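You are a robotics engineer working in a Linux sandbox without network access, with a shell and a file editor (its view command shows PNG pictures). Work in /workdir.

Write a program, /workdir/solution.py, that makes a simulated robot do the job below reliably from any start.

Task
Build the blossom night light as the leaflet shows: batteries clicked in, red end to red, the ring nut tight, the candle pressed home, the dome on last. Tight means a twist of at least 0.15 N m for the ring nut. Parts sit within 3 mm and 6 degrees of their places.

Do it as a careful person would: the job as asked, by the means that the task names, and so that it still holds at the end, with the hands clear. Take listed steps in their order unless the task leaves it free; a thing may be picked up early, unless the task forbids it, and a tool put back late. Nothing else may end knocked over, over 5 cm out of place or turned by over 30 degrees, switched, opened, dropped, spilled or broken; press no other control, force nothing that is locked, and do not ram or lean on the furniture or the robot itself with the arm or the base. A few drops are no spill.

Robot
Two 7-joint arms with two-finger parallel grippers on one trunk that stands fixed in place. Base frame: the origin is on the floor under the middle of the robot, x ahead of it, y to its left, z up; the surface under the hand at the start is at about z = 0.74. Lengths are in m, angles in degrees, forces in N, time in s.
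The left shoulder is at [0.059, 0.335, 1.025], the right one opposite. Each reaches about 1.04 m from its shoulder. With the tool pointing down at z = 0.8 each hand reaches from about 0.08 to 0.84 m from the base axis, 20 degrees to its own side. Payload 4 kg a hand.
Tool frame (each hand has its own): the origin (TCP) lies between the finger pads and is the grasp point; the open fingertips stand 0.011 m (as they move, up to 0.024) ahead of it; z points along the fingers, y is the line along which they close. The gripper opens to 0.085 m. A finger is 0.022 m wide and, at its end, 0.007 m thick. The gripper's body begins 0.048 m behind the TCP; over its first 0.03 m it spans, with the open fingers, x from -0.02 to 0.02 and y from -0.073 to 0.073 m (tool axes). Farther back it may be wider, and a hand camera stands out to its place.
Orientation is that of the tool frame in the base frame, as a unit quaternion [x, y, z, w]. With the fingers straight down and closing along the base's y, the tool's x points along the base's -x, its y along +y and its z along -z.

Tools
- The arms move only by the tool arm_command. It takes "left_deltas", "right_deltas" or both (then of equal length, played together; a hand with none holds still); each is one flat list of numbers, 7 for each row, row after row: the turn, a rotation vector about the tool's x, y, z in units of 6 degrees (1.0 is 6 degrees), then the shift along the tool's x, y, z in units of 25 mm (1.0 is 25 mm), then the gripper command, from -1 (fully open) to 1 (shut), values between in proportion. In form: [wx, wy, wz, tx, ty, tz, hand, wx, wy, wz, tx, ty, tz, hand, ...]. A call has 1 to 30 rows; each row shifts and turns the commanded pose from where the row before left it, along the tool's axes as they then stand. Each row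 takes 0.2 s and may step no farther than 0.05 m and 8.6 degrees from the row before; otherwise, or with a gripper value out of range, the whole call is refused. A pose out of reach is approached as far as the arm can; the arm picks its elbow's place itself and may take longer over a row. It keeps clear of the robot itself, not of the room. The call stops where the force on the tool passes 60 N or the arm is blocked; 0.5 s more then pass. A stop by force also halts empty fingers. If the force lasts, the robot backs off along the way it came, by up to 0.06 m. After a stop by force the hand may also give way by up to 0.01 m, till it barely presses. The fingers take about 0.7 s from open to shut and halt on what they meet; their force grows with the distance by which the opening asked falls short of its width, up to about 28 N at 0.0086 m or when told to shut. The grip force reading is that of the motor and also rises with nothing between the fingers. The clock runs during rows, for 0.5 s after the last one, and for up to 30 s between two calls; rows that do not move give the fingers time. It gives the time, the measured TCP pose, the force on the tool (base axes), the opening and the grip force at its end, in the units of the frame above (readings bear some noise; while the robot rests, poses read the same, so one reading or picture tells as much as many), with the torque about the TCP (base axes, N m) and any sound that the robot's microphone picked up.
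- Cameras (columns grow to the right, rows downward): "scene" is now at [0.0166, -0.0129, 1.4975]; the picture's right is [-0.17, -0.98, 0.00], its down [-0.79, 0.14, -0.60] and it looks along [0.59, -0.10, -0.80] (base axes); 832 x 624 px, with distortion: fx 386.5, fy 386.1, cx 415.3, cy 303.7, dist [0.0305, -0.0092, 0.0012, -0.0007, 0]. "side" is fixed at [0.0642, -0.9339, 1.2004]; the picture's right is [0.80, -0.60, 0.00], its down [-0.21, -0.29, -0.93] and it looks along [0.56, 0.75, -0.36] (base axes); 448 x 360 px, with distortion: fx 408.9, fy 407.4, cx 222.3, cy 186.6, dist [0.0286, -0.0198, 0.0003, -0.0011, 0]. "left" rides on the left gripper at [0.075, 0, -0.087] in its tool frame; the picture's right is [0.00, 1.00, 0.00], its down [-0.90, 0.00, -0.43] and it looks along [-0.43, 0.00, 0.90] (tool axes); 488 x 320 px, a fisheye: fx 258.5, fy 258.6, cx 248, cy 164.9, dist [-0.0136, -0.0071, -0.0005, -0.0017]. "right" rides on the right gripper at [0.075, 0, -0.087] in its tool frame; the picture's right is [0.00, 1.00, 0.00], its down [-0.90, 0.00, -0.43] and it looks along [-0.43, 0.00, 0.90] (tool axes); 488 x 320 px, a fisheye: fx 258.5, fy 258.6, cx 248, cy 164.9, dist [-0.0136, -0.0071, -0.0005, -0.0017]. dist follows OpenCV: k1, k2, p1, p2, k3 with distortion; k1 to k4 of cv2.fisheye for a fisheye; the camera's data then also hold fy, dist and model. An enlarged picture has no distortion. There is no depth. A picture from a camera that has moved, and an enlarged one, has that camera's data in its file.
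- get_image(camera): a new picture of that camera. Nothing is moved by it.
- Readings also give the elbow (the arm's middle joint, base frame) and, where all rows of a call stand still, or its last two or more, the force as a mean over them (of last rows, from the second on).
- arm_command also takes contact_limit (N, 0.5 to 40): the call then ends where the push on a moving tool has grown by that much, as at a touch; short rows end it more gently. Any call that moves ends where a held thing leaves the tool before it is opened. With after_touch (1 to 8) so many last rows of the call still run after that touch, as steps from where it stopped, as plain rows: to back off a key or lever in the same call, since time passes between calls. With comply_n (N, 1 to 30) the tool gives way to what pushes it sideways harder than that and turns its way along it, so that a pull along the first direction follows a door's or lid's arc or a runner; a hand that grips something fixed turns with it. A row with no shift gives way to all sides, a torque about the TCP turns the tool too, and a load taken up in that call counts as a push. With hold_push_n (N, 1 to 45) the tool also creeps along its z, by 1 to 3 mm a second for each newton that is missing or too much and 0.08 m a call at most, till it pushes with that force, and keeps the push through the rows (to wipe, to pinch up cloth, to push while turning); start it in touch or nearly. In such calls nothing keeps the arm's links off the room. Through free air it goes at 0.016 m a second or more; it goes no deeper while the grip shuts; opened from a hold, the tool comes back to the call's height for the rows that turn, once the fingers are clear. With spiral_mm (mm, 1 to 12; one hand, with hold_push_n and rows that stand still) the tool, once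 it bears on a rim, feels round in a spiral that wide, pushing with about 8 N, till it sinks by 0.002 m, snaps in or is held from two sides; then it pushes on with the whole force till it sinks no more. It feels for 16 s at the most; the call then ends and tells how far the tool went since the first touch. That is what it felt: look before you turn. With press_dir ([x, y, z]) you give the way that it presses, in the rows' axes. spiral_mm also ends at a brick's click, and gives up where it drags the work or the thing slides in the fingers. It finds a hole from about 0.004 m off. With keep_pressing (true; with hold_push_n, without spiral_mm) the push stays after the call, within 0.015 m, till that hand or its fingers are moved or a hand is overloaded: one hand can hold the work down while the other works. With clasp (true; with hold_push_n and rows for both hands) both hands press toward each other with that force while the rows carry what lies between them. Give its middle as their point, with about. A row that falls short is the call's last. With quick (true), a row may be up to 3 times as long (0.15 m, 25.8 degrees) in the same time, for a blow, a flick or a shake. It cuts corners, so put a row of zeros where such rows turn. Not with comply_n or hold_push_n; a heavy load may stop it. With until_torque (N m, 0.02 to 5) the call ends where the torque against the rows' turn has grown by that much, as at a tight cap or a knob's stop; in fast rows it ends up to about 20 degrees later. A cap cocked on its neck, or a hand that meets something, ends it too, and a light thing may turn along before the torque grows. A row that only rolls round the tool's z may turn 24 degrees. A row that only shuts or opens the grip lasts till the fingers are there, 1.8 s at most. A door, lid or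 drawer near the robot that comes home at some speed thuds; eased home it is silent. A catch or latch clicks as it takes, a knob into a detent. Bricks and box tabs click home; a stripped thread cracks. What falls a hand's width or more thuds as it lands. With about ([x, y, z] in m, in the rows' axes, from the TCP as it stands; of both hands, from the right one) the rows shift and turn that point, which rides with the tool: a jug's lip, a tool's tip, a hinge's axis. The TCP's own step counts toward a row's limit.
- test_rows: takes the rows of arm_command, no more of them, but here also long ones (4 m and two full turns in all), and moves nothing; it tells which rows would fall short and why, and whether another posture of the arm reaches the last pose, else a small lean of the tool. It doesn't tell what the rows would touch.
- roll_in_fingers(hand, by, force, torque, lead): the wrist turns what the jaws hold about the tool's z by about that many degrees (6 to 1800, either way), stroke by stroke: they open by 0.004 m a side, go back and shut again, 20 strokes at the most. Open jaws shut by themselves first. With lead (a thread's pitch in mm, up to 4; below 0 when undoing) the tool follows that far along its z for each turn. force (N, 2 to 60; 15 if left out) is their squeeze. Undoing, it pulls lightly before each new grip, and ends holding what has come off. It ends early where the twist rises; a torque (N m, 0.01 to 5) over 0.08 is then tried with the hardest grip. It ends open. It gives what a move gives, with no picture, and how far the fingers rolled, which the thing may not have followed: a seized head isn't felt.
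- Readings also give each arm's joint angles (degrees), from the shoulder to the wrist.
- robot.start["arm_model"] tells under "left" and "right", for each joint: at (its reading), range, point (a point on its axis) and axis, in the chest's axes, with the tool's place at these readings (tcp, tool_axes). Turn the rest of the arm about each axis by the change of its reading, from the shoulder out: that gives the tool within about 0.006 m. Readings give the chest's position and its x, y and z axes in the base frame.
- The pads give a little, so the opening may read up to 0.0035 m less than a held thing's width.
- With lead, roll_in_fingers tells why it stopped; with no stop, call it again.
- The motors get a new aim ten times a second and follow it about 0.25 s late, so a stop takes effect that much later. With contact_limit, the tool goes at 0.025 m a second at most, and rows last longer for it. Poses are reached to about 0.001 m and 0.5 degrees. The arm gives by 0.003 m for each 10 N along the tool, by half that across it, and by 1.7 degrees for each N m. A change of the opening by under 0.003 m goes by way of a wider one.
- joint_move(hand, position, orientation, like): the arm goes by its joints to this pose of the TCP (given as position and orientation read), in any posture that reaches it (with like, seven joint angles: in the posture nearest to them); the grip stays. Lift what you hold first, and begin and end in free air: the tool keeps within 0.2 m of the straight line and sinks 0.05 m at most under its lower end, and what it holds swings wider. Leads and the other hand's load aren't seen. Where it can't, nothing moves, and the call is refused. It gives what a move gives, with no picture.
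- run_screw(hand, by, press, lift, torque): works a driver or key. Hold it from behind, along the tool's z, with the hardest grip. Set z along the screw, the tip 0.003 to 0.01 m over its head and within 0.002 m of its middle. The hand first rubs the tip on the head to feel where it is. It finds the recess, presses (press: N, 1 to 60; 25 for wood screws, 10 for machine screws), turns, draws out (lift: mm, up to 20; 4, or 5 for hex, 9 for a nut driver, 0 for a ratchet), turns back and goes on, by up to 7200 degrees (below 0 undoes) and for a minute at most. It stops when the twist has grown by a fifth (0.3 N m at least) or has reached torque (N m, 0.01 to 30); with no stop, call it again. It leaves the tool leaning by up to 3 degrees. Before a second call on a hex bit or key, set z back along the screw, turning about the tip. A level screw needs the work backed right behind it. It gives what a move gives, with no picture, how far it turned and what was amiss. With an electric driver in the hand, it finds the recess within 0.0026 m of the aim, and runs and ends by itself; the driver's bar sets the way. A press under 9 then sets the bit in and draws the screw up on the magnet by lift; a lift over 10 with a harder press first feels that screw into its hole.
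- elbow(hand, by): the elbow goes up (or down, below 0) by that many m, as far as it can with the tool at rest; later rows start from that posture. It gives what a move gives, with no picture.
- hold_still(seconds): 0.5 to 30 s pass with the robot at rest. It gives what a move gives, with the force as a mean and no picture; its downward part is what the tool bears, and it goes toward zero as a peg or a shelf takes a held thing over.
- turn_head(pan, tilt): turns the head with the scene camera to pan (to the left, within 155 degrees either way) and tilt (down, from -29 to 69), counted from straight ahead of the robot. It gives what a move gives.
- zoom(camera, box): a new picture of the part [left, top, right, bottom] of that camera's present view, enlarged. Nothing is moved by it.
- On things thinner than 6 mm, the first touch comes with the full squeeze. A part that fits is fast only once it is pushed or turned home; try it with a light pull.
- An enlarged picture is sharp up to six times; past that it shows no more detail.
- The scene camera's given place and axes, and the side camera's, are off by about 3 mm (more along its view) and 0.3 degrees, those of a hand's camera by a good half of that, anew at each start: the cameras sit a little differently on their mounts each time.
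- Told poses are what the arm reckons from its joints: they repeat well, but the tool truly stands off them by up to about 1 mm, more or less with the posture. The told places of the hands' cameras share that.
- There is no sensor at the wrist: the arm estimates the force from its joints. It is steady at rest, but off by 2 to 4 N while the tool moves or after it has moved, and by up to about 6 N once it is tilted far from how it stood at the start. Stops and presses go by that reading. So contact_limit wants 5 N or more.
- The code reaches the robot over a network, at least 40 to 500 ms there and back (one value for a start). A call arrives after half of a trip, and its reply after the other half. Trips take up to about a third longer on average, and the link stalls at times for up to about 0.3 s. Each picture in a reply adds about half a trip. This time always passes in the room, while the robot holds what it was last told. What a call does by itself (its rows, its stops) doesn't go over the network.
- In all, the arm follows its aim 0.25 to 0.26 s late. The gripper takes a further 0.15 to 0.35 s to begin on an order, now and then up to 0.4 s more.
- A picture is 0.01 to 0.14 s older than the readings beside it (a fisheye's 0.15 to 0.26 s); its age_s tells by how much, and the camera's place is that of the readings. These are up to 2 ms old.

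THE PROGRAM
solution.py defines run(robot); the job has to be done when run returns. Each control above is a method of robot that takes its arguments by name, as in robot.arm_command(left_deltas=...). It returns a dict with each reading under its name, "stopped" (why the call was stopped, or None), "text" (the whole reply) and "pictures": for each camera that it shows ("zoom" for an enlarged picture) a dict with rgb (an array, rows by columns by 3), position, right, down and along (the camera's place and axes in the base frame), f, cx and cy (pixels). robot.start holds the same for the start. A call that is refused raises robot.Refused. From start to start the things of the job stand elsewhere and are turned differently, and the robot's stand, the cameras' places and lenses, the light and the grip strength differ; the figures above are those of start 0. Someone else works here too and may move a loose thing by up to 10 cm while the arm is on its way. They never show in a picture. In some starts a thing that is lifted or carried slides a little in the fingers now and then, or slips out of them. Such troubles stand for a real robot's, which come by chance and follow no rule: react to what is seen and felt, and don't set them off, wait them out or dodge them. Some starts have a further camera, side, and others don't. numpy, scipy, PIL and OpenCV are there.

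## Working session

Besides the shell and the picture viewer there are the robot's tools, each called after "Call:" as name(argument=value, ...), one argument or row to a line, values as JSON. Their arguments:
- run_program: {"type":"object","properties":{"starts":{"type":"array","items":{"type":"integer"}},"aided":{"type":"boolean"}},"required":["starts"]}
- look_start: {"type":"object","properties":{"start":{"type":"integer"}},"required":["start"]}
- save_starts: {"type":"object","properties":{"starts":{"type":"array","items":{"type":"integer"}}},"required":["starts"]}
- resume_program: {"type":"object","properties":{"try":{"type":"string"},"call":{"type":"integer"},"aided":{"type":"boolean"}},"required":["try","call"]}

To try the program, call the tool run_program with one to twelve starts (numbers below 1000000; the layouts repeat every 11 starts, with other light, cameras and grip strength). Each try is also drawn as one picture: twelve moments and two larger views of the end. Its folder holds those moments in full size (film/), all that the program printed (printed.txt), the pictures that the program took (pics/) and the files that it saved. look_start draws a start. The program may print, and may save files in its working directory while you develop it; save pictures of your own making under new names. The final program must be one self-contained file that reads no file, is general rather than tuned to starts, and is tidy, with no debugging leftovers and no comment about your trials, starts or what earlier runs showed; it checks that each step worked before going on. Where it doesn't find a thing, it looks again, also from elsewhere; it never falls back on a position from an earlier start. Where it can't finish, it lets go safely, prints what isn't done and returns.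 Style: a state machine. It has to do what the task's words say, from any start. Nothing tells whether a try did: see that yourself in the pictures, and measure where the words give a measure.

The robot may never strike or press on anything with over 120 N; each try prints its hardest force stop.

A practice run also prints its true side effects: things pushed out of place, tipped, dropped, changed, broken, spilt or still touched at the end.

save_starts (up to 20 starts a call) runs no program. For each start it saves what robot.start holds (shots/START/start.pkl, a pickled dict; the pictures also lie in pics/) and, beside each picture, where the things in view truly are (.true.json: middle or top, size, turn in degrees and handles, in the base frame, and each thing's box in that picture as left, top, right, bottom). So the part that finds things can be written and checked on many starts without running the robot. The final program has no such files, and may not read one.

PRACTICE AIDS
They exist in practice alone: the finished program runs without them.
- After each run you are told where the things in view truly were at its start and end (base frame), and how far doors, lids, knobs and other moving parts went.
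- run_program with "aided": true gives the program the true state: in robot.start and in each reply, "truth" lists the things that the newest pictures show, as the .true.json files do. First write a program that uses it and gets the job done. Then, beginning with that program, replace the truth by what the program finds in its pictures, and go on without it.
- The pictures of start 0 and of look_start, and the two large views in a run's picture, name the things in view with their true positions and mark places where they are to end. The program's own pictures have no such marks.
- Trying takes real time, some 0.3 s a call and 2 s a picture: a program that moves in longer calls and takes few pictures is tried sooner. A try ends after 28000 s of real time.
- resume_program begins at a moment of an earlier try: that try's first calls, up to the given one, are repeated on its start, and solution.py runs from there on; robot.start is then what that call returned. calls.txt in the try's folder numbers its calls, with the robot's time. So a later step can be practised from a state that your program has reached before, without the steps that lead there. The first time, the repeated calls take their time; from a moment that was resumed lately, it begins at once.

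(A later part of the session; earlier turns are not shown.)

```bash
cd /workdir; cat src/f_robot.py src/g_plan.py
```

```text
# -------------------------------------------------------------------------------------------- arms and cameras

class Hitch(Exception):
    """A step did not go as planned."""


class Camera:
    """One camera with its colour balance and the correction of its place on its mount."""

    def __init__(self, robot, name, picture, mount=lambda: Pose(np.zeros(3)), hides=list):
        self.robot, self.name, self.mount, self.hides = robot, name, mount, hides
        self.fisheye = picture.get('model') == 'fisheye'
        self.error = Pose(np.zeros(3))
        self.nominal = View(picture['rgb'], mount().inverse() @ self.told(picture), picture['f'],
                            [picture['cx'], picture['cy']])
        self.balance = np.ones(3, np.float32)
        self.balance_on_table(picture)

    @staticmethod
    def told(picture):
        axes = np.column_stack([picture[axis] for axis in ('right', 'down', 'along')])
        return Pose(np.array(picture['position'], float), Rotation.from_matrix(axes).as_matrix())

    def balance_on_table(self, picture):
        """The table is the largest area of one pale tint in the part of the picture where it can be."""
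        rgb = blur(np.asarray(picture['rgb'], np.float32), 2) + 1
        spots = vec(*itertools.product(np.linspace(0.3, 0.85, 50), np.linspace(-0.45, 0.4, 70), [TABLE]))
        pixels = self.pixels(spots).astype(int)
        pixels = pixels[np.all((pixels >= 0) & (pixels < rgb.shape[1::-1]), axis=1)]
        samples = rgb[pixels[:, 1], pixels[:, 0]]
        samples = samples[(samples.min(1) > 55) & (samples.max(1) < 245)]
        tints = samples / samples[:, 1:2]
        tints = tints[np.abs(tints - 1).max(1) < 0.25]
        support = [np.sum(np.abs(tints - tint).max(1) < 0.012) for tint in tints[::10]]
        if support:
            commonest = tints[::10][np.argmax(support)]
            self.balance = tints[np.abs(tints - commonest).max(1) < 0.02].mean(0).astype(np.float32)

    def pixels(self, points):
        """About where points are in the camera's whole picture."""
        local = (self.mount() @ self.nominal.pose).inverse()(points)
        off_axis = np.maximum(np.hypot(local[..., :1], local[..., 1:2]), 1e-9)
        angle = np.arctan2(off_axis, local[..., 2:])
        spread = angle if self.fisheye else np.tan(np.minimum(angle, 1.5))
        return self.nominal.centre + self.nominal.focal * spread * local[..., :2] / off_axis

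    def look(self, point, radius):
        """An enlarged picture of the surroundings of a point."""
        width, height = self.nominal.size
        half = self.nominal.focal * np.arctan2(radius, norm(point - (self.mount() @ self.nominal.pose).p))
        half = np.minimum(vec(half * (1 if self.fisheye else width / height), half), (width / 2, height / 2))
        middle = np.clip(self.pixels(point), half, (width, height) - half)
        box = [int(edge) for edge in (*(middle - half), *(middle + half))]
        picture = self.robot.zoom(camera=self.name, box=box)['pictures']['zoom']
        rgb = np.maximum(picture['rgb'], 1).astype(np.float32) / 255 / self.balance
        view = View(rgb, self.told(picture), picture['f'], [picture['cx'], picture['cy']])
        view.mount, view.told, view.hidden = self.mount(), view.pose, self.hides()
        view.pose = self.corrected(view, self.error)
        return view

    def corrected(self, view, error):
        frame = view.mount @ self.nominal.pose
        return frame @ error @ frame.inverse() @ view.told

    def calibrate(self, sightings, target=None):
        """Finds the mount's error from (view, points, pixels) triples. With a target, the points are in its frame
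        and its place on the table is found as well and returned."""
        def unpack(values):
            error = Pose(values[:3] * 2 * MM, cv2.Rodrigues(np.radians(values[3:6] * 0.25))[0])
            place = target.turned(turn(Z, values[8])) + flat(values[6:8] * 5 * MM) if target else Pose(np.zeros(3))
            return error, place

        def misfit(values):
            error, place = unpack(values)
            errors = [values]
            for view, points, pixels in sightings:
                view.pose = self.corrected(view, error)
                scale = norm(place(points).mean(0) - view.pose.p) / view.focal / (0.3 * MM)
                errors.append((view.project(place(points)) - pixels).ravel() * scale)
            return np.concatenate(errors)

        values = optimize.least_squares(misfit, np.zeros(9), loss='soft_l1').x
        if np.median(np.abs(misfit(values)[9:])) > 4 or np.abs(values[:6]).max() > 8:
            raise Hitch(f'the pictures of the {self.name} camera do not agree')
        self.error, place = unpack(values)
        return place


class Arm:
    """One arm: where it can go, and moving it there."""

    ROLL_LIMIT = 150

    def __init__(self, robot, name, readings):
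        self.robot, self.name, self.readings = robot, name, readings
        self.side = 1 if name == 'left' else -1
        model = robot.start['arm_model'][name]
        joints = np.array(model['point'])
        self.shoulder = robot.start['chest position'] + joints[1] @ np.array(robot.start['chest axes'])
        self.upper, self.fore = norm(joints[3] - joints[1]), norm(joints[5] - joints[3])
        self.hand = norm(model['tcp'] - joints[5])
        self.asked = 0.085
        self.held = None
        self.sounds = ''
        picture = robot.start.get('pictures', {}).get(name) or robot.get_image(camera=name)['pictures'][name]
        self.camera = Camera(robot, name, picture, lambda: self.pose, lambda: self.fingers)

    @property
    def pose(self):
        return Pose(np.array(self.readings[self.name + '_position']),
                    Rotation.from_quat(self.readings[self.name + '_orientation']).as_matrix())

    @property
    def opening(self):
        return self.readings[self.name + '_opening']

    @property
    def roll(self):
        return self.side * self.readings[self.name + '_joint angles'][6]

    @property
    def fingers(self):
        return [self.pose(piece) for piece in finger_pieces(self.opening + (2 * MM if self.held else 0))]

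    def slack(self, pose):
        """How much farther the wrist could be from the shoulder."""
        return self.upper + self.fore - norm(pose.p - pose.axis * self.hand - self.shoulder)

    def forearm(self, pose):
        span = pose.p - pose.axis * self.hand - self.shoulder
        length = min(norm(span), self.upper + self.fore - MM)
        along = (self.upper ** 2 - self.fore ** 2 + length ** 2) / (2 * length)
        outward = turn(span, -20 * self.side) @ unit(np.cross(np.cross(span, Z), span))
        return unit(unit(span) * (length - along) - outward * np.sqrt(max(self.upper ** 2 - along ** 2, 0)))

    def roll_at(self, pose):
        """About the angle of the last joint at a pose, counted about the tool's z."""
        return -heading(-np.cross(self.forearm(pose), pose.axis) @ pose.R) + 90

    def comfort(self, pose):
        """A cost for standing at a pose, or None where the arm cannot."""
        slack = self.slack(pose)
        bend = np.cross(self.forearm(pose), pose.axis)
        level_bend = bend @ unit(np.cross(Z, pose.p - pose.axis * self.hand - self.shoulder))
        if not 6 * MM < slack < 0.45 or abs(wrap(self.roll_at(pose))) > self.ROLL_LIMIT:
            return None
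        if not 28 < between(self.forearm(pose), pose.axis) < 110 or level_bend < 0:
            return None
        return max(0, 1 - slack / 0.025) + max(0, abs(wrap(self.roll_at(pose))) - 120) / 40

    def pulled_in(self, pose):
        """The pose, drawn level toward the shoulder as far as needed to reach it."""
        for _ in range(60):
            if self.slack(pose) > 8 * MM:
                break
            pose = pose + unit(flat(self.shoulder - pose.p + pose.axis * self.hand)) * 5 * MM
        return pose

    def command(self, poses, **options):
        """Moves the tool through poses, one row each. Returns why it stopped early, or None."""
        grip = float(np.clip(1 - 2 * self.asked / 0.085, -1, 1))
        steps = [a.inverse() @ b for a, b in zip([self.pose] + poses, poses)]
        rows = [[*np.degrees(cv2.Rodrigues(step.R)[0].ravel()) / 6, *step.p / 0.025, grip] for step in steps]
        self.sounds = ''
        for first in range(0, len(rows), 30):
            deltas = {self.name + '_deltas': [float(value) for row in rows[first:first + 30] for value in row]}
            reply = self.robot.arm_command(**deltas, **options)
            self.readings.update(reply)
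            self.sounds += ' '.join(line for line in reply['text'].split('\n') if 'heard' in line)
            if self.held and self.opening < self.held.width - 8 * MM:
                raise Hitch(f'the {self.held.kind} left the fingers')
            if reply['stopped'] or 'out of reach' in reply['text']:
                return reply['stopped'] or 'out of reach'
        return None

    def line(self, start, end, step):
        """Rows along a straight line."""
        spin = cv2.Rodrigues(end.R @ start.R.T)[0].ravel()
        count = max(1, int(np.ceil(max(norm(end.p - start.p) / step, np.degrees(norm(spin)) / 8))))
        return [start.turned(cv2.Rodrigues(spin * k)[0]) + (end.p - start.p) * k
                for k in np.arange(1, count + 1) / count]

    def rolling(self, start, angle, step=23.0, advance=0.0):
        """Rows that roll the tool about its own z."""
        count = int(np.ceil(abs(angle) / step))
        return [start.turned(turn(start.axis, angle * k)) + start.axis * advance * k
                for k in np.arange(1, count + 1) / max(count, 1)]

    def sweep(self, start, end, step):
        """Rows from one pose to another that roll the way round which the last joint allows."""
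        def base(k):
            return start.turned(turn(np.cross(start.axis, end.axis) + 1e-9, k * lean)) + (end.p - start.p) * k

        lean = between(start.axis, end.axis)
        drift = np.unwrap(np.radians([self.roll_at(base(k)) for k in np.linspace(0, 1, 8)]))
        arrival = self.roll + np.degrees(drift[-1] - drift[0])
        spin = heading(end.R[:, 0] @ base(1).R)
        spin += 360 * round((wrap(self.roll_at(end)) - arrival - spin) / 360)
        count = max(1, int(np.ceil(max(norm(end.p - start.p) / step, lean / 6))))
        during = np.clip(spin, *vec(-1, 1) * count * np.sqrt(8.2 ** 2 - (lean / count) ** 2))
        before = spin - during if abs(self.roll) > abs(wrap(self.roll_at(end))) else 0
        rows = self.rolling(start, before)
        rows += [base(k).turned(turn(base(k).axis, before + during * k)) for k in np.arange(1, count + 1) / count]
        return rows + self.rolling(rows[-1], spin - during - before)

    def travel(self, target, room):
        """Goes to a pose over the top of whatever is in the way."""
        start = self.pose
        points = np.vstack([outside(round(opening, 3)) for opening in {max(self.asked, self.opening), self.opening}])
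        if self.held:
            points = np.vstack([points] + pieces_of(self.held.kind, self.held.pose))
        wanted = 8 * MM + min(0.25 * norm(flat(target.p - start.p)), 17 * MM)
        for height in np.arange(max(start.p[2], target.p[2]), 1.25, 0.015):
            rise, fall = (self.pulled_in(Pose(level(pose.p, height), pose.R)) for pose in (start, target))
            route = self.sweep(rise, fall, 0.035 if self.held else 0.048)
            if all(room.clearance(pose(points)) > wanted for pose in [rise] + route):
                break
        else:
            raise Hitch('no free way for the hand')
        rows = self.line(start, rise, 0.025) + [rise] if norm(rise.p - start.p) > 2 * MM else []
        rows += route
        if norm(fall.p - target.p) > 2 * MM:
            rows += [fall] + self.line(fall, target, 0.025)
        stopped = self.command(rows)
        if not stopped and (norm(self.pose.p - target.p) > 2.5 * MM or between(self.pose.R[:, 0], target.R[:, 0]) > 2):
            stopped = self.command(self.line(self.pose, target, 0.02))
        if stopped or norm(self.pose.p - target.p) > 4 * MM:
            raise Hitch(f'the {self.name} arm did not get where it was sent ({stopped})')

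    def move(self, target, step=0.02, **options):
        return self.command(self.line(self.pose, target, step), **options)

    def shift(self, offset, step=0.02, **options):
        return self.move(self.pose + offset, step, **options)

    def lift(self, height):
        """Goes straight up, gently at first, and inward only where the reach demands it."""
        clear = self.pose + Z * min(height, 0.02)
        rows = self.line(self.pose, clear, 0.007)
        if height > 0.02:
            rows += self.line(clear, self.pulled_in(self.pose + Z * height), 0.02)
        if self.command(rows):
            raise Hitch(f'the {self.name} hand could not rise')

    def grip(self, opening):
        self.asked = opening
        self.command([self.pose])

    def release(self, extra=8 * MM):
        self.held = None
        self.grip(min(self.opening + extra, 0.085))

    def press(self, force, spiral=0):
        """Pushes straight down, feeling round for a hole if a spiral's width is given."""
        options = {'spiral_mm': spiral} if spiral else {}
        self.command([self.pose] * 2, hold_push_n=force, press_dir=[float(v) for v in -Z @ self.pose.R], **options)


# ---------------------------------------------------------------------------------------------------- planning

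# Where along its axis a part is gripped, its width there, and how far the fingertips may reach past that point (mm).
GRIPS = {
    'leaf': (42, 29, (12,)), 'pink': (49, 40, (12, 6)), 'yellow': (49, 40, (12, 6)), 'candle': (52, 21, (10,)),
    'battery': (0, 14, (4,)), 'nut': (7, 31.5, (4,)), 'deck': (17, 32, (5,)), 'dome': (145, 27, (11,)),
}
PITCHES = (0, 8, -8, 16, -16, 24, -24, 32, -32, 40, -40)


@dataclass
class Grasp:
    """A part in the fingers: its pose and the gripped point in the tool frame, its width and the opening before."""
    kind: str
    pose: Pose
    point: np.ndarray
    width: float
    opening: float


@dataclass(eq=False)
class Place:
    """Where a part may go: a pose on the lamp, on the rack or in the room, whether any turn about the vertical will
    do, how far the tool may lean there and over what height it has to come straight down."""
    frame: str
    pose: Pose
    any_turn: bool
    lean: float
    drop: float = 0.035
    cost: float = 0.0
    slot: object = None


@dataclass
class Plan:
    """Who takes a part with which tool pose, and the tool pose at its place, in that place's frame."""
    cost: float
    arm: Arm
    take: Pose
    grasp: Grasp
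    place: Place
    put: Pose


def grasps(thing, pitch, floor):
    """(cost, tool pose, grasp) for each way of gripping a part with the tool at a pitch."""
    height, width, depths = GRIPS[thing.kind]
    pose, along = thing.pose, heading(thing.pose.axis)
    if not thing.lying:
        pose = pose.turned(swing(pose.axis, Z), pose(Z * height * MM))
        ways = [(0, facing, pose, height, width, 14) for facing in range(0, 360, 15)]
    else:
        ways = [(0, along + side, pose, height, width, spare) for side in (0, 180) for spare in (14, 8)]
    if thing.kind == 'battery':
        ways += [(1.5, along + side + skew, pose.turned(turn(Z, skew)), 0, width, 14 + 0.4 * abs(skew))
                 for side in (0, 180) for skew in (-30, -15, 15, 30)]
        ways += [(3, along + side, pose, 0, 50, 14) for side in (90, 270)]
    elif thing.lying and thing.kind in PICKS:
        ways += [(6, along + side, pose, 12, 12, 10) for side in (0, 180)]
    corner = FINGER_WIDTH / 2 * abs(np.sin(np.radians(pitch)))
    for (cost, facing, gripped, height, width, spare), depth in itertools.product(ways, depths):
        point = gripped(Z * height * MM)
        rotation = tool_rotation(facing, pitch)
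        reach = min(depth * MM, (point[2] - floor - 1.5 * MM - corner) / np.cos(np.radians(pitch)))
        if reach > -1.5 * MM and reach + corner > 2.5 * MM:
            tool = Pose(point + rotation @ Z * (reach - tip(width * MM)), rotation)
            grasp = Grasp(thing.kind, tool.inverse() @ gripped, tool.inverse()(point), width * MM, (width + spare) * MM)
            yield cost + 0.7 * (depth < depths[0]) + 0.5 * (spare < 14), tool, grasp


def standing_cost(arm, tool, openings, drop, room):
    """What it costs an arm to come down to a tool pose and work its fingers there, or None where it cannot."""
    if arm.slack(tool + Z * drop) < 6 * MM:
        return None
    costs = [arm.comfort(tool), arm.comfort(tool + Z * drop)]
    if None in costs:
        return None
    clear = min(room.clearance(tool(outside(round(opening, 3)))) for opening in openings)
    return None if clear < MM else max(costs) + 3 * max(0, 1 - clear / 0.008) ** 2 + 0.3 * max(0, 1 - clear / 0.03)


def put_poses(place, frame, grasp):
    """Tool poses that bring a gripped part to a place."""
    goal = frame @ place.pose
    tool = goal @ grasp.pose.inverse()
    if between(tool.axis, -Z) > place.lean:
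        return []
    if not place.any_turn:
        return [tool]
    step = 7.5 if place.frame == 'lamp' and grasp.kind in PICKS else 15 if place.frame != 'room' else 30
    return [tool.turned(turn(Z, facing - heading(tool.R[:, 1])), goal.p) for facing in np.arange(0, 360, step)]


def plans(thing, places, arms, frames, room, floor, stay=None):
    """The ways to get a part to one of the places that are nearly as good as the best, best first. With stay, the
    takes near that tool pose are preferred."""
    found = []
    for pitch, arm in itertools.product(PITCHES, arms):
        leaning = (pitch / 16) ** 2 + (0.3 if pitch < 0 and thing.kind in PICKS else 0)
        bound = min([plan.cost for plan in found], default=np.inf) + 0.5
        if leaning > bound or (not thing.lying and abs(pitch) > max(place.lean for place in places)):
            continue
        takes = []
        for cost, tool, grasp in grasps(thing, pitch, floor):
            standing = standing_cost(arm, tool, (grasp.opening, grasp.width), 0.025, room)
            if standing is not None:
                rolling = abs(wrap(arm.roll_at(tool)) - arm.roll) / (500 if stay is None else 60)
                takes.append((leaning + cost + standing + rolling + (0 if stay is None else
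                              between(tool.axis, stay.axis) / 30), tool, grasp))
        tried = set()
        for (cost, tool, grasp), place in itertools.product(sorted(takes, key=lambda take: take[0]), places):
            key = (id(place), *np.round(grasp.pose.p, 3), *np.round(grasp.pose.axis, 2))
            if (place.any_turn and key in tried) or cost + place.cost > bound:
                continue
            if place.frame != 'room' and grasp.width != GRIPS[thing.kind][1] * MM:
                continue
            tried.add(key)
            for put in put_poses(place, frames[place.frame], grasp):
                total = cost + place.cost + (between(put.axis, -Z) / 16) ** 2
                standing = None if total > bound else standing_cost(
                    arm, put, (grasp.width, grasp.width + 8 * MM), place.drop, room)
                if standing is not None:
                    total += standing + abs(wrap(arm.roll_at(put)) - wrap(arm.roll_at(tool))) / 500
                    found.append(Plan(total, arm, tool, grasp, place, frames[place.frame].inverse() @ put))
                    bound = min(bound, total + 0.5)
    return sorted(found, key=lambda plan: plan.cost)
```

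```bash
cd /workdir; cat src/h_bench.py; cat t_plan.py lay.py
```

```text
# ------------------------------------------------------------------------------- knowing what is on the table

class Bench:
    """The robot and what it knows of the table: fixtures, loose parts, the lamp and what has been fitted to it."""

    def __init__(self, robot):
        self.robot = robot
        self.readings = dict(robot.start)
        self.arms = [Arm(robot, name, self.readings) for name in ('left', 'right')]
        self.head = None
        self.boards = {}
        self.lamp = None
        self.fitted = {}
        self.loose = []
        self.bare = None

    @property
    def frames(self):
        return {'lamp': self.lamp, 'rack': self.boards.get('rack'), 'room': Pose(np.zeros(3))}

    @property
    def built(self):
        return [Thing(thing.kind, self.lamp @ thing.pose) for thing in self.fitted.values()]

    @property
    def fixtures(self):
        decks = {'deck': thing.pose for thing in self.loose + self.built if thing.kind == 'deck'}
        return {**self.boards, **decks, 'base': self.lamp}

    def room(self, without=None):
        things = [Thing(kind, pose) for kind, pose in self.boards.items()] + [t for t in self.loose if t is not without]
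        if self.lamp:
            things += [Thing('base', self.lamp)] + [thing for thing in self.built if thing.kind != 'battery']
        return Room(things)

    def park(self, arm):
        spot = Pose(vec(0.27, 0.6 * arm.side, 1.05), tool_rotation(40 * arm.side))
        if norm(arm.pose.p - spot.p) > 0.01:
            arm.travel(spot, self.room())

    def go(self, arm, pose, without=None):
        """Moves one arm to a pose once the other is out of its way."""
        self.park(self.arms[arm is self.arms[0]])
        arm.travel(arm.pulled_in(pose), self.room(without))

    def viewpoint(self, arm, point, height, facing=None):
        """A pose from which a hand's camera has a point in the middle of its picture."""
        if facing is None:
            facing = heading(point - arm.shoulder) if abs(arm.roll) > 120 else heading(arm.pose.R[:, 0])
        pose = arm.pulled_in(Pose(point + Z * height, tool_rotation(facing)))
        return pose if arm.comfort(pose) is not None else Pose(pose.p, tool_rotation(heading(point - arm.shoulder)))

    def nearest_arm(self, point):
        return min(self.arms, key=lambda arm: norm(flat(point - arm.shoulder)))

    # ---- the head camera

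    def overview(self):
        """Enlarged pictures of the whole table, with the arms out of the way."""
        for arm in self.arms:
            self.park(arm)
        if self.head is None:
            self.readings.update(self.robot.turn_head(pan=-3, tilt=53))
            self.head = Camera(self.robot, 'scene', self.robot.get_image(camera='scene')['pictures']['scene'])
        return [self.head.look(vec(x, y, TABLE), 0.21) for x in (0.76, 0.4) for y in (0.38, -0.42, -0.02)]

    def survey(self, views=None):
        """Finds everything afresh."""
        overhead = stitched(views or self.overview())
        table = table_area(overhead)
        self.boards = find_boards(overhead, table)
        leaflet = find_leaflet(overhead, table)
        area = table
        if leaflet:
            self.boards['leaflet'] = leaflet
            area = table & ~overhead.outline(pieces_of('leaflet', leaflet))
        self.lamp = self.spot_lamp(overhead, area)
        if self.lamp is None:
            raise Hitch('the base is not to be seen')
        self.loose = []
        for kind, find in (('deck', find_deck), ('dome', find_dome)):
            pose = None if kind in self.fitted else find(overhead, area if kind == 'deck' else table)
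            self.loose += [Thing(kind, pose)] if pose else []
        known = self.loose + self.built + [Thing('base', self.lamp)]
        if 'deck' not in self.fitted:
            known.append(Thing('post', self.lamp))
        known = [thing for thing in known if thing.kind != 'deck' or 'deck' not in self.fitted]
        self.adopt(find_loose(overhead, self.fixtures, table, known))
        self.bare = overhead, cv2.distanceTransform((overhead.mask('grey') * area > 0.5).astype(np.uint8), cv2.DIST_L2, 3)

    def missing(self, kind):
        return WANTED[kind] - sum(thing.kind == kind for thing in self.loose + self.built)

    def adopt(self, found):
        for thing in found:
            if self.missing(thing.kind) > 0 and all(norm(thing.middle - other.middle) > 15 * MM for other in
                                                    self.loose + self.built if other.kind in MARKS):
                self.loose.append(thing)

    def spot_lamp(self, overhead, area):
        """The lamp's pose anywhere in an overhead map, or None."""
        if 'deck' not in self.fitted:
            rim = find_disc('rim', 'walnut', overhead, area, TABLE)
            return rim and self.read_lamp([overhead], rim, 180)
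        deck = find_disc('deck', 'lime', overhead, area, TABLE + RIM_TOP, 0.4)
        return deck and self.read_lamp([overhead], upright(level(deck.p, TABLE), self.lamp.yaw), 180)

    def read_lamp(self, views, pose, spread, hidden=()):
        """The lamp's pose near a given one, or None."""
        hidden = [*hidden, *[piece for slot, thing in self.fitted.items() if slot != 'deck' and thing.kind != 'battery'
                             for piece in hull_of(thing.kind, pose @ thing.pose)]]
        if 'deck' in self.fitted:
            pose, score = read_marks('deck', views, pose + Z * RIM_TOP, spread, hidden)
            return pose + -Z * RIM_TOP if score > 0.5 else None
        hidden += [piece for thing in self.fitted.values() for piece in pieces_of(thing.kind, pose @ thing.pose)]
        pose, score = read_marks('base', views, pose, spread, hidden)
        return pose if score > 0.3 else None

    def glance_at_lamp(self):
        """Checks with the head camera that the lamp still stands where it did."""
        overhead = self.head.look(self.lamp.p + Z * RIM_TOP, 0.2).overhead(self.lamp.p, (0.25, 0.25), MM)
        area = ~overhead.outline(pieces_of('leaflet', self.boards['leaflet']) if 'leaflet' in self.boards else [])
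        seen = self.read_lamp([overhead], self.lamp, 10) or self.spot_lamp(overhead, area)
        if seen and (norm(seen.p - self.lamp.p) > 4 * MM or abs(wrap(seen.yaw - self.lamp.yaw)) > 4):
            self.lamp = seen

    # ---- the hand cameras

    def calibrate(self):
        """Finds how each camera sits on its mount, from the holes of the deck and of the rack."""
        views = self.overview()
        self.survey(views)
        targets = {kind: pose for kind, pose in self.fixtures.items() if kind in HOLES}
        if not targets:
            raise Hitch('neither the deck nor the rack is to be seen')
        measured = {}
        for arm in self.arms:
            kind = min(targets, key=lambda k: norm(targets[k].p - arm.shoulder))
            pose, sightings = targets[kind], []
            for angle in (-110, 0, 110):
                self.go(arm, self.viewpoint(arm, pose.p, 0.15, heading(pose.p - arm.shoulder) + angle))
                view = arm.camera.look(pose.p, 0.13)
                pose = fit([Match(kind, view, pose, 25 * MM, 128)], pose, sliding())[0]
                pose = read_marks(kind, [view], pose, 5)[0]
                shown, pixels = hole_pixels(view, pose(HOLES[kind]))
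                sightings += [(view, HOLES[kind][shown], pixels)] if shown else []
            if len(sightings) < 3:
                raise Hitch(f'the holes of the {kind} are not to be seen')
            measured[kind] = arm.camera.calibrate(sightings, pose)
        views, sightings = self.overview(), []
        for (kind, pose), view in itertools.product(measured.items(), views):
            if view.shows(pose.p):
                shown, pixels = hole_pixels(view, read_marks(kind, [view], targets[kind], 0)[0](HOLES[kind]))
                sightings += [(view, pose(HOLES[kind][shown]), pixels)] if shown else []
        self.head.calibrate(sightings)
        for view in views:
            view.pose = self.head.corrected(view, self.head.error)
        self.survey(views)

    def two_views(self, arm, hover, point, radius):
        """Pictures of a point from beside a pose and from the pose itself."""
        views = []
        for pose in (hover + unit(flat(arm.shoulder - hover.p)) * 0.065 + Z * 0.01, hover):
            self.go(arm, pose)
            views.append(arm.camera.look(point, radius))
        return views

    def measure(self, arm, thing, hover):
        """Updates a loose thing's pose from close by."""
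        size = {'deck': 0.12, 'dome': 0.07}.get(thing.kind, 0.06)
        views = self.two_views(arm, hover, thing.pose(Z * GRIPS[thing.kind][0] * MM * 0.8), size)
        if thing.kind == 'deck':
            pose = fit([Match('deck', view, thing.pose, 30 * MM, 128) for view in views], thing.pose, sliding())[0]
            seen = Thing('deck', *read_marks('deck', views, pose, 180))
        elif thing.kind == 'dome':
            matches = [Match('knob', view, thing.pose, 25 * MM, 128) for view in views]
            seen = Thing('dome', *fit(matches, thing.pose, sliding(), sigmas=(10, 6, 3, 2, 1, 1)))
        else:
            seen = measure_loose(thing, views, self.fixtures)
        if seen is None or seen.score < 0.45:
            raise Hitch(f'the {thing.kind} is not where it was')
        thing.pose = seen.pose

    def watch_lamp(self, arm, spread=10):
        """Updates the lamp's pose with a hand's camera from where the hand is. Returns the picture."""
        view = arm.camera.look(self.lamp.p + Z * 0.04, 0.1)
        load = hull_of(arm.held.kind, arm.pose @ arm.held.pose) if arm.held else []
        seen = self.read_lamp([view], self.lamp, spread, load)
        if seen is None:
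            raise Hitch('the lamp is not where it was')
        self.lamp = seen
        return view

    def watch_rack(self, arm, hole):
        view = arm.camera.look(hole, 0.09)
        hidden = [piece for thing in self.loose if thing.kind in MARKS for piece in hull_of(thing.kind, thing.pose)]
        if arm.held:
            hidden += hull_of(arm.held.kind, arm.pose @ arm.held.pose)
        pose, score = read_marks('rack', [view], self.boards['rack'], 0, hidden)
        if score < 0.35:
            raise Hitch('the rack is not where it was')
        self.boards['rack'] = pose
        return view

    def watch_load(self, arm, view=None):
        """Updates the pose of the part in a hand's fingers."""
        grasp, tool = arm.held, arm.pose
        pose = tool @ grasp.pose
        view = view or arm.camera.look(tool(grasp.point) - Z * 0.01, 0.12 if grasp.kind in ('deck', 'dome') else 0.045)
        across, closing, ahead = tool.R.T
        freedoms = shifts(across * 3 * MM, closing * 0.7 * MM, ahead * 3 * MM) + turns(closing * 5, across * 1.5)
        if grasp.kind in ('leaf', 'deck'):
            freedoms += turns(pose.axis * 20)
        kinds = {'deck': ('deck', 'deck marks')}.get(grasp.kind, (grasp.kind,))
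        matches = [Match(kind, view, pose, pixels=200 if grasp.kind in ('deck', 'dome') else 128) for kind in kinds]
        pose, score = fit(matches, pose, freedoms, tool(grasp.point))
        if score > 0.4:
            grasp.pose = tool.inverse() @ pose
        return score > 0.4

    def search(self, kind):
        """Looks for a part from above with the hand cameras, where the head camera cannot see it."""
        for x, y in itertools.product((0.7, 0.45), (-0.35, -0.1, 0.15, 0.35)):
            spot = vec(x, y, TABLE)
            arm = self.nearest_arm(spot)
            self.go(arm, self.viewpoint(arm, spot, 0.27, heading(spot - arm.shoulder)))
            overhead = arm.camera.look(spot, 0.25).overhead(spot, (0.25, 0.25), 0.8 * MM)
            known = self.loose + self.built + [Thing('base', self.lamp), Thing('post', self.lamp)]
            self.adopt(find_loose(overhead, self.fixtures, table_area(overhead), known))
            if any(thing.kind == kind for thing in self.loose):
                return
        raise Hitch(f'no {kind} is to be seen')


import time,sys,pickle,build
exec(build.source())
from lay import layout
np.set_printoptions(precision=3,suppress=True)
from dev import load,glob
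class Fake:
    class Refused(Exception): pass
    def __init__(s,n): s.start=pickle.load(open(f'shots/{n}/start.pkl','rb'))
def oldviews(n):
    cs=[load(f) for f in sorted(glob.glob(f'runs/010_start{n}/pics/*.png'))[4:11]]
    cam=Camera(None,'scene',cs[0])
    return [View(np.maximum(c['rgb'],1).astype(np.float32)/255/cam.balance,Camera.told(c),c['f'],[c['cx'],c['cy']]) for c in cs[1:]]
def show(p,thing):
    if p is None: return 'NONE '+thing.kind+str(thing.pose.p)
    put=J.frames[p.place.frame]@p.put
    return '%s%s(%.2f,%.2f) %s c%.1f t%d->%s t%d'%(thing.kind,'~' if thing.lying and thing.kind!='battery' else '',*thing.pose.p[:2],p.arm.name[0],p.cost,between(p.take.axis,-Z)+.5,p.place.frame,between(put.axis,-Z)+.5)
for n in [int(a) for a in sys.argv[1:]]:
    J=Job(Fake(n)); t0=time.time(); J.survey(oldviews(n)); print(n,'survey %.1f'%(time.time()-t0),len(J.loose),[a.camera.balance for a in J.arms])
    out=[]
    def do(pbk):
        owner=J.nearest_arm(J.lamp.p)
        for k in range(4):
            thing=sorted((t for t in J.loose if t.kind in pbk),key=lambda t: norm(t.middle-owner.shoulder)+t.lying*(t.kind in PICKS))[0]
            t0=time.time(); p=J.plan_for(thing,pbk[thing.kind],J.arms); out.append(show(p,thing)+(' %.0fs'%(time.time()-t0) if time.time()-t0>3 else ''))
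            J.loose.remove(thing)
            if p is None: return None,thing
            if p.place.frame=='lamp': J.fitted[p.place.slot or thing.kind]=Thing(thing.kind,p.place.pose); return p,thing
            J.loose.append(Thing(thing.kind,J.frames[p.place.frame]@p.place.pose))
    class Stop(Exception): pass
    def bring(pbk): do(pbk); raise Stop
    J.bring=bring
    for f in [J.fit_battery]*2+[J.fit_deck,J.fit_nut,J.fit_candle]+[J.fit_leaf]*4+[J.fit_blossom]*4+[J.fit_dome]:
        try: f()
        except Stop: pass
    print('   ',' | '.join(out))
import json,glob
import numpy as np
def layout(n):
    T={}
    for f in glob.glob(f'shots/{n}/pics/*.true.json')+glob.glob(f'shots/{n+11}/pics/*.true.json'):
        t=json.load(open(f)); t=t if isinstance(t,list) else t['things']
        for x in t: T[(x['name'],tuple(x['centre']))]=x
    for f in glob.glob(f'runs/010_start{n}/truth.json'):
        for x in json.load(open(f)): T[(x['name'],tuple(x['centre']))]=x
    return sorted(T.values(),key=lambda x:x['name'])
if __name__=='__main__':
    for n in range(11):
        print(n,' | '.join('%s %.3f %.3f %.3f y%d%s'%(x['name'].replace(' pick','').replace('electric ','').replace('lamp ','')[:6],*x['centre'],x['yaw'],' t%d'%x['tilt'] if x['tilt'] else '') for x in layout(n)))
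```

```bash
cd /workdir; cat src/i_job.py
```

```text
# ----------------------------------------------------------------------------------------------------- the job

NUT_START, NUT_SEAT, THREAD_PITCH = 56.5 * MM, 52 * MM, 1.5 * MM
CANDLE_SEAT = 52.5 * MM


class State(enum.Enum):
    PREPARE = 'finding the parts'
    BATTERIES = 'clicking in the batteries'
    DECK = 'setting the deck on the base'
    NUT = 'setting the ring nut on the post'
    TIGHTEN = 'tightening the ring nut'
    CANDLE = 'pressing the candle home'
    LEAVES = 'planting the leaves'
    BLOSSOMS = 'planting the blossoms'
    INSPECT = 'checking the picks'
    DOME = 'setting the dome on'
    DONE = 'done'


class Job(Bench):
    """The steps of the leaflet, one state each."""

    MAX_HITCHES = 8

    def __init__(self, robot):
        super().__init__(robot)
        self.screwed = 0.0
        self.plan = None

    def run(self):
        steps = {
            State.PREPARE: self.prepare, State.BATTERIES: self.fit_battery, State.DECK: self.fit_deck,
            State.NUT: self.fit_nut, State.TIGHTEN: self.tighten, State.CANDLE: self.fit_candle,
            State.LEAVES: self.fit_leaf, State.BLOSSOMS: self.fit_blossom, State.INSPECT: self.inspect,
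            State.DOME: self.fit_dome,
        }
        state, hitches, troubled = State.PREPARE, dict.fromkeys(State, 0), False
        while state is not State.DONE and hitches[state] <= self.MAX_HITCHES:
            try:
                if troubled:
                    self.recover()
                state, troubled = steps[state](), False
            except (Hitch, self.robot.Refused) as hitch:
                print(f'While {state.value}: {hitch}')
                hitches[state] += 1
                troubled = True
        self.finish()
        states = list(State)
        undone = [left.value for left in states[states.index(state):-1]]
        print('Not done: ' + ', '.join(undone) + '.' if undone else 'The night light is built.')

    def recover(self):
        """Gets the hands clear and looks at the table again. What a hand still holds stays in it."""
        for arm in self.arms:
            if arm.held and arm.opening < arm.held.width - 8 * MM:
                arm.held = None
            if arm.pose.p[2] < 0.93:
                if not arm.held and arm.asked < arm.opening:
                    arm.release()
                arm.lift(0.06)
        self.survey()

    def finish(self):
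        for arm in self.arms:
            try:
                if arm.held:
                    self.lay_down(arm)
                elif arm.pose.p[2] < 0.93:
                    arm.release()
                    arm.lift(0.06)
                self.park(arm)
            except (Hitch, self.robot.Refused) as hitch:
                print(f'While clearing the {arm.name} hand: {hitch}')

    def lay_down(self, arm):
        """Sets what a hand holds on a free spot of the table."""
        part = arm.pose @ arm.held.pose
        lowest = np.vstack(pieces_of(arm.held.kind, part))[:, 2].min()
        spot = min(self.free_spots(0.1 if arm.held.kind in ('deck', 'dome') else 0.05) or [part.p],
                   key=lambda p: norm(p - arm.shoulder))
        tool = arm.pose + level(spot - part.p, TABLE - lowest)
        self.go(arm, tool + Z * 0.04)
        arm.move(tool, contact_limit=6)
        arm.release()
        arm.lift(0.06)

    # ---- getting a part to where it goes

    def free_spots(self, radius):
        overhead, distance = self.bare
        room = self.room()
        spots = [vec(x, y, TABLE) for x in np.arange(0.34, 0.8, 0.03) for y in np.arange(-0.45, 0.46, 0.03)]
        return [spot for spot in spots if distance[tuple(overhead.project(spot).astype(int)[::-1])] * MM > radius
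                and room.clearance(spot[None] + Z * 2 * MM) > min(radius, 0.09)]

    def stops(self, thing):
        """Places where a part can wait for a better grip or for the other hand, the most promising first."""
        owner = self.nearest_arm(self.lamp.p)
        places = []
        if thing.kind in PICKS and 'rack' in self.boards:
            rack = self.boards['rack']
            for hole in RACK_HOLES:
                if all(norm(flat(other.middle - rack(hole))) > 0.045 for other in self.loose if other is not thing):
                    places.append(Place('rack', Pose(hole - Z * PICK_DEPTH), True, 52))
        places.sort(key=lambda place: norm(self.frames[place.frame](place.pose.p) - owner.shoulder))
        if thing.lying or thing.kind == 'nut':
            lean = turn(Y, MARKS[thing.kind].lean)
            height = -np.vstack(pieces_of(thing.kind, Pose(np.zeros(3), lean)))[:, 2].min()
            spots = self.free_spots(0.065) or self.free_spots(0.045)
            spots.sort(key=lambda spot: max(norm(spot - arm.shoulder) for arm in self.arms))
            chosen = []
            for spot in spots:
                if len(chosen) < 3 and all(norm(spot - other) > 0.08 for other in chosen):
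                    chosen.append(spot)
            for spot, yaw in itertools.product(chosen, (180, 90, 270, 0) if thing.lying else (0,)):
                pose = Pose(spot + Z * height, turn(Z, yaw) @ lean)
                places.append(Place('room', pose + -flat(pose.axis) * 0.025 * (thing.kind != 'battery'),
                                    not thing.lying, 45))
        return places

    def plan_for(self, thing, places, arms, stay=None):
        """The best way to get a part to one of the places, or else to a stop from which it can get there."""
        room = self.room(without=thing)

        def best(part, goals, hands, near=None):
            floor = support_height(part.middle, {k: p for k, p in self.fixtures.items() if k != part.kind})
            return next(iter(plans(part, goals, hands, self.frames, room, floor, near)), None)

        direct = best(thing, places, arms, stay)
        if direct or thing.kind in ('deck', 'dome'):
            return direct
        fallback = None
        for stop in self.stops(thing):
            first = best(thing, [stop], arms, stay)
            waiting = Thing(thing.kind, self.frames[stop.frame] @ stop.pose)
            if first and norm(waiting.middle - thing.middle) > 0.02:
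                if best(waiting, places, self.arms):
                    return first
                fallback = fallback or first
        return fallback

    def bring(self, places_by_kind):
        """Gets a part into a hand that can set it at one of the places for its kind. Returns the plan for that."""
        for _ in range(5):
            if not any(arm.held for arm in self.arms):
                self.take(places_by_kind)
            if self.plan.place.frame == 'lamp':
                return self.plan
            self.rest_at_stop(self.plan)
        raise Hitch('the part does not get to the lamp')

    def take(self, places_by_kind):
        if not any(thing.kind in places_by_kind for thing in self.loose):
            self.survey()
        if not any(thing.kind in places_by_kind for thing in self.loose):
            self.search(next(iter(places_by_kind)))
        owner = self.nearest_arm(self.lamp.p)
        for thing in sorted((t for t in self.loose if t.kind in places_by_kind),
                            key=lambda t: norm(t.middle - owner.shoulder) + t.lying * (t.kind in PICKS)):
            places = places_by_kind[thing.kind]
            plan = self.plan_for(thing, places, self.arms)
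            for _ in range(2 if plan else 0):
                arm = plan.arm
                arm.asked = max(plan.grasp.opening, 0.06)
                self.measure(arm, thing, plan.take + Z * 0.065)
                plan = self.plan_for(thing, places, [arm], plan.take) or self.plan_for(thing, places, self.arms)
                if plan is None or plan.arm is arm:
                    break
            if plan:
                return self.grip(thing, plan)
        raise Hitch('no hand can get at the part')

    def grip(self, thing, plan):
        arm, grasp = plan.arm, plan.grasp
        arm.asked = grasp.opening
        self.go(arm, plan.take + Z * 0.035, without=thing)
        if arm.move(plan.take, contact_limit=8) and norm(arm.pose.p - plan.take.p) > 2 * MM:
            raise Hitch(f'the hand met something on its way down to the {thing.kind}')
        arm.grip(0)
        if not -5 * MM < arm.opening - grasp.width < 3.5 * MM:
            raise Hitch(f'the fingers did not close on the {thing.kind}')
        self.loose.remove(thing)
        arm.held, self.plan = grasp, plan
        arm.lift(0.045)
        self.watch_load(arm)

    def put_pose(self, plan):
        """The tool pose that sets the part, as it now sits in the fingers, at its place."""
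        frame, held = self.frames[plan.place.frame], plan.arm.held.pose
        goal, rotation = frame @ plan.place.pose, (frame @ plan.put).R
        if plan.grasp.kind == 'deck':
            rotation = goal.R @ held.R.T
        rotation = swing(rotation @ held.axis, goal.axis) @ rotation
        return Pose(goal.p - rotation @ held.p, rotation)

    def approach(self, plan, height):
        """Carries the part over its place and measures both there. Returns the tool pose that sets it down."""
        arm = plan.arm
        if plan.grasp.kind in ('deck', 'dome'):
            self.glance_at_lamp()
        self.go(arm, self.put_pose(plan) + Z * height)
        if plan.grasp.kind in ('deck', 'dome') or plan.place.frame == 'room':
            self.watch_load(arm)
        elif plan.place.frame == 'lamp':
            self.watch_load(arm, self.watch_lamp(arm))
        else:
            self.watch_load(arm, self.watch_rack(arm, self.boards['rack'](plan.place.pose.p)))
        return self.put_pose(plan)

    @staticmethod
    def lower(arm, tool, clear, limit=6, past=0.0):
        """Comes down to a tool pose from a height over it, stopping at a touch. Returns the height that is left."""
        arm.move(tool + Z * clear)
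        arm.move(tool + -Z * past, step=0.004, contact_limit=limit)
        return arm.pose.p[2] - tool.p[2]

    def let_go(self, plan, rise=0.05):
        arm = plan.arm
        part = arm.pose @ arm.held.pose
        arm.release()
        arm.lift(rise)
        return part

    def rest_at_stop(self, plan):
        if plan.place.frame == 'rack':
            part = self.plant(plan)
        else:
            if self.lower(plan.arm, self.approach(plan, 0.03), 0.008) > 6 * MM:
                raise Hitch('something is in the way on the table')
            part = self.let_go(plan)
        self.loose.append(Thing(plan.grasp.kind, part))

    def plant(self, plan):
        """Sticks a pick into its hole and lets go. Returns the pick's pose."""
        arm = plan.arm
        for attempt in range(4):
            tool = self.approach(plan, 0.04)
            left = self.lower(arm, tool, PICK_DEPTH + 6 * MM, limit=5, past=-MM)
            if left > 5 * MM and attempt:
                arm.press(10, spiral=3)
                left = arm.pose.p[2] - tool.p[2]
            if left < 5 * MM:
                self.watch_load(arm)
                part, goal = arm.pose @ arm.held.pose, self.frames[plan.place.frame] @ plan.place.pose
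                if part.tilt < 12 and norm(flat(part.p - goal.p)) < 6 * MM:
                    self.let_go(plan)
                    return goal.turned(turn(Z, part.yaw - goal.yaw))
            arm.lift(0.03)
        raise Hitch(f'the {plan.grasp.kind} pick does not find its hole')

    def sits(self, view, thing, within=4 * MM):
        """Whether a picture shows a fitted part in its place."""
        pose = self.lamp @ thing.pose
        others = [piece for other in self.built if other.kind in PICKS + ('candle',)
                  and norm(other.pose.p - pose.p) > 5 * MM for piece in hull_of(other.kind, other.pose)]
        seen, score = fit([Match(thing.kind, view, pose, hidden=others)], pose, resting_freedoms(thing.kind, pose))
        return score > 0.35 and norm(seen.p - pose.p) < within

    # ---- the states

    def prepare(self):
        self.calibrate()
        return State.BATTERIES

    def fit_battery(self):
        places = [Place('lamp', Pose(holder, turn(Y, 12 * np.sign(holder[0])) @ turn(Z, 90) @ turn(Y, 90)), False, 15,
                        slot=('battery', i)) for i, holder in enumerate(HOLDERS) if ('battery', i) not in self.fitted]
        if not places:
            return State.DECK
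        plan = self.bring({'battery': places})
        arm = plan.arm
        for _ in range(3):
            tool = self.approach(plan, 0.06)
            self.lower(arm, tool, 0.016, limit=14, past=8 * MM)
            if 'snap' in arm.sounds:
                self.let_go(plan, 0.07)
                self.fitted[plan.place.slot] = Thing('battery', plan.place.pose)
                self.watch_lamp(arm)
                return State.BATTERIES
            arm.lift(0.04)
        raise Hitch('the battery does not click in')

    def fit_deck(self):
        place = Place('lamp', Pose(Z * RIM_TOP), False, 9, drop=0.05)
        plan = self.bring({'deck': [place]})
        arm = plan.arm
        tool = self.approach(plan, 0.05)
        left = self.lower(arm, tool, 0.04, past=2 * MM)
        if left > 0.025:
            arm.press(10, spiral=4)
        for angle in (3, -6, 9, -12):
            if 2.5 * MM < arm.pose.p[2] - tool.p[2] < 0.025:
                arm.shift(Z * 5 * MM)
                arm.move(arm.pose.turned(turn(Z, angle), self.lamp.p))
                arm.shift(Z * (tool.p[2] - 2 * MM - arm.pose.p[2]), 0.004, contact_limit=6)
        if arm.pose.p[2] - tool.p[2] > 2.5 * MM:
            raise Hitch('the deck does not go down')
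        self.let_go(plan, 0.08)
        self.fitted['deck'] = Thing('deck', place.pose)
        self.watch_lamp(arm)
        return State.NUT

    def fit_nut(self):
        plan = self.bring({'nut': [Place('lamp', Pose(Z * NUT_START), True, 1)]})
        arm = plan.arm
        tool = self.approach(plan, 0.04)
        if self.lower(arm, tool, 0.013, past=MM) > 4 * MM:
            arm.press(10, spiral=3)
        if arm.pose.p[2] - tool.p[2] > 4 * MM:
            raise Hitch('the ring nut does not go over the post')
        arm.release(14 * MM)
        self.fitted['nut'] = Thing('nut', Pose(Z * NUT_SEAT))
        return State.TIGHTEN

    def tighten(self):
        """Screws the nut down. It is tight when the whole lamp, pressed to the table, starts to turn with it, which
        takes about twice the twist that is asked for."""
        arm = self.nearest_arm(self.lamp.p)
        width, stroke = GRIPS['nut'][1] * MM, 300
        arm.asked = width + 14 * MM
        if norm(flat(arm.pose.p - self.lamp.p)) > 0.01 or arm.pose.p[2] > TABLE + 0.1:
            self.go(arm, self.viewpoint(arm, self.lamp.p, 0.14))
        self.watch_lamp(arm)
        while self.screwed < 2200:
            height = max(NUT_START - THREAD_PITCH * self.screwed / 360, NUT_SEAT) + 3 * MM + tip(width)
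            arm.move(Pose(self.lamp.p + Z * height, tool_rotation(heading(arm.pose.R[:, 0]))))
            arm.command(arm.rolling(arm.pose, -30 * round((arm.roll + stroke / 2) / 30)) or [arm.pose])
            arm.grip(0)
            if abs(arm.opening - width) > 3 * MM:
                raise Hitch('the fingers did not close on the ring nut')
            arm.shift(-Z * 1.5 * MM)
            yaw, turned = self.lamp.yaw, 0
            while turned < stroke:
                step = min(stroke - turned, max(15, 720 - self.screwed))
                arm.command(arm.rolling(arm.pose, step, advance=THREAD_PITCH * step / 360))
                turned, self.screwed = turned + step, self.screwed + step
                self.watch_lamp(arm, 20)
                if wrap(yaw - self.lamp.yaw) > 8:
                    arm.release(14 * MM)
                    arm.lift(0.06)
                    return State.CANDLE
            arm.release(14 * MM)
        raise Hitch('the ring nut does not get tight')

    def fit_candle(self):
        place = Place('lamp', Pose(Z * CANDLE_SEAT), True, 48)
        plan = self.bring({'candle': [place]})
        arm = plan.arm
        tool = self.approach(plan, 0.04)
        left = self.lower(arm, tool, 0.017, past=3 * MM)
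        if 'snap' not in arm.sounds:
            arm.press(16, spiral=3 if left > 8 * MM else 0)
        if 'snap' not in arm.sounds:
            raise Hitch('the candle does not snap home')
        self.let_go(plan, 0.07)
        self.fitted['candle'] = Thing('candle', place.pose)
        return State.LEAVES

    def fit_pick(self, kinds):
        """Plants one more pick of these kinds. Returns False when their holes are all filled."""
        places = {}
        for i, (hole, kind) in enumerate(zip(DECK_HOLES, DECK_PATTERN)):
            if kind in kinds and ('pick', i) not in self.fitted:
                place = Place('lamp', Pose(hole + Z * (RIM_TOP - PICK_DEPTH)), True, 17, slot=('pick', i))
                places.setdefault(kind, []).append(place)
        if places:
            plan = self.bring(places)
            pose = self.plant(plan)
            self.fitted[plan.place.slot] = thing = Thing(plan.grasp.kind, self.lamp.inverse() @ pose)
            if not self.sits(self.watch_lamp(plan.arm), thing):
                del self.fitted[plan.place.slot]
                raise Hitch(f'the {thing.kind} pick does not stand in its hole')
        return bool(places)

    def fit_leaf(self):
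        return State.LEAVES if self.fit_pick(('leaf',)) else State.BLOSSOMS

    def fit_blossom(self):
        return State.BLOSSOMS if self.fit_pick(('pink', 'yellow')) else State.INSPECT

    def inspect(self):
        arm = self.nearest_arm(self.lamp.p)
        arm.asked = 0.085
        doubtful = [slot for slot, thing in self.fitted.items() if thing.kind in PICKS]
        for angle in (0, 100, -100):
            if doubtful:
                self.go(arm, self.viewpoint(arm, self.lamp.p, 0.2, heading(self.lamp.p - arm.shoulder) + angle))
                view = self.watch_lamp(arm)
                doubtful = [slot for slot in doubtful if not self.sits(view, self.fitted[slot])]
        for slot in doubtful:
            del self.fitted[slot]
        return State.LEAVES if doubtful else State.DOME

    def fit_dome(self):
        place = Place('lamp', Pose(Z * RIM_TOP), True, 33, drop=0.125)
        plan = self.bring({'dome': [place]})
        tool = self.approach(plan, 0.125)
        if self.lower(plan.arm, tool, 0.1, limit=5, past=4 * MM) > 4 * MM:
            plan.arm.lift(0.125)
            raise Hitch('the dome does not go down')
        self.let_go(plan, 0.06)
        self.fitted['dome'] = Thing('dome', place.pose)
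        return State.DONE


def run(robot):
    Job(robot).run()
```

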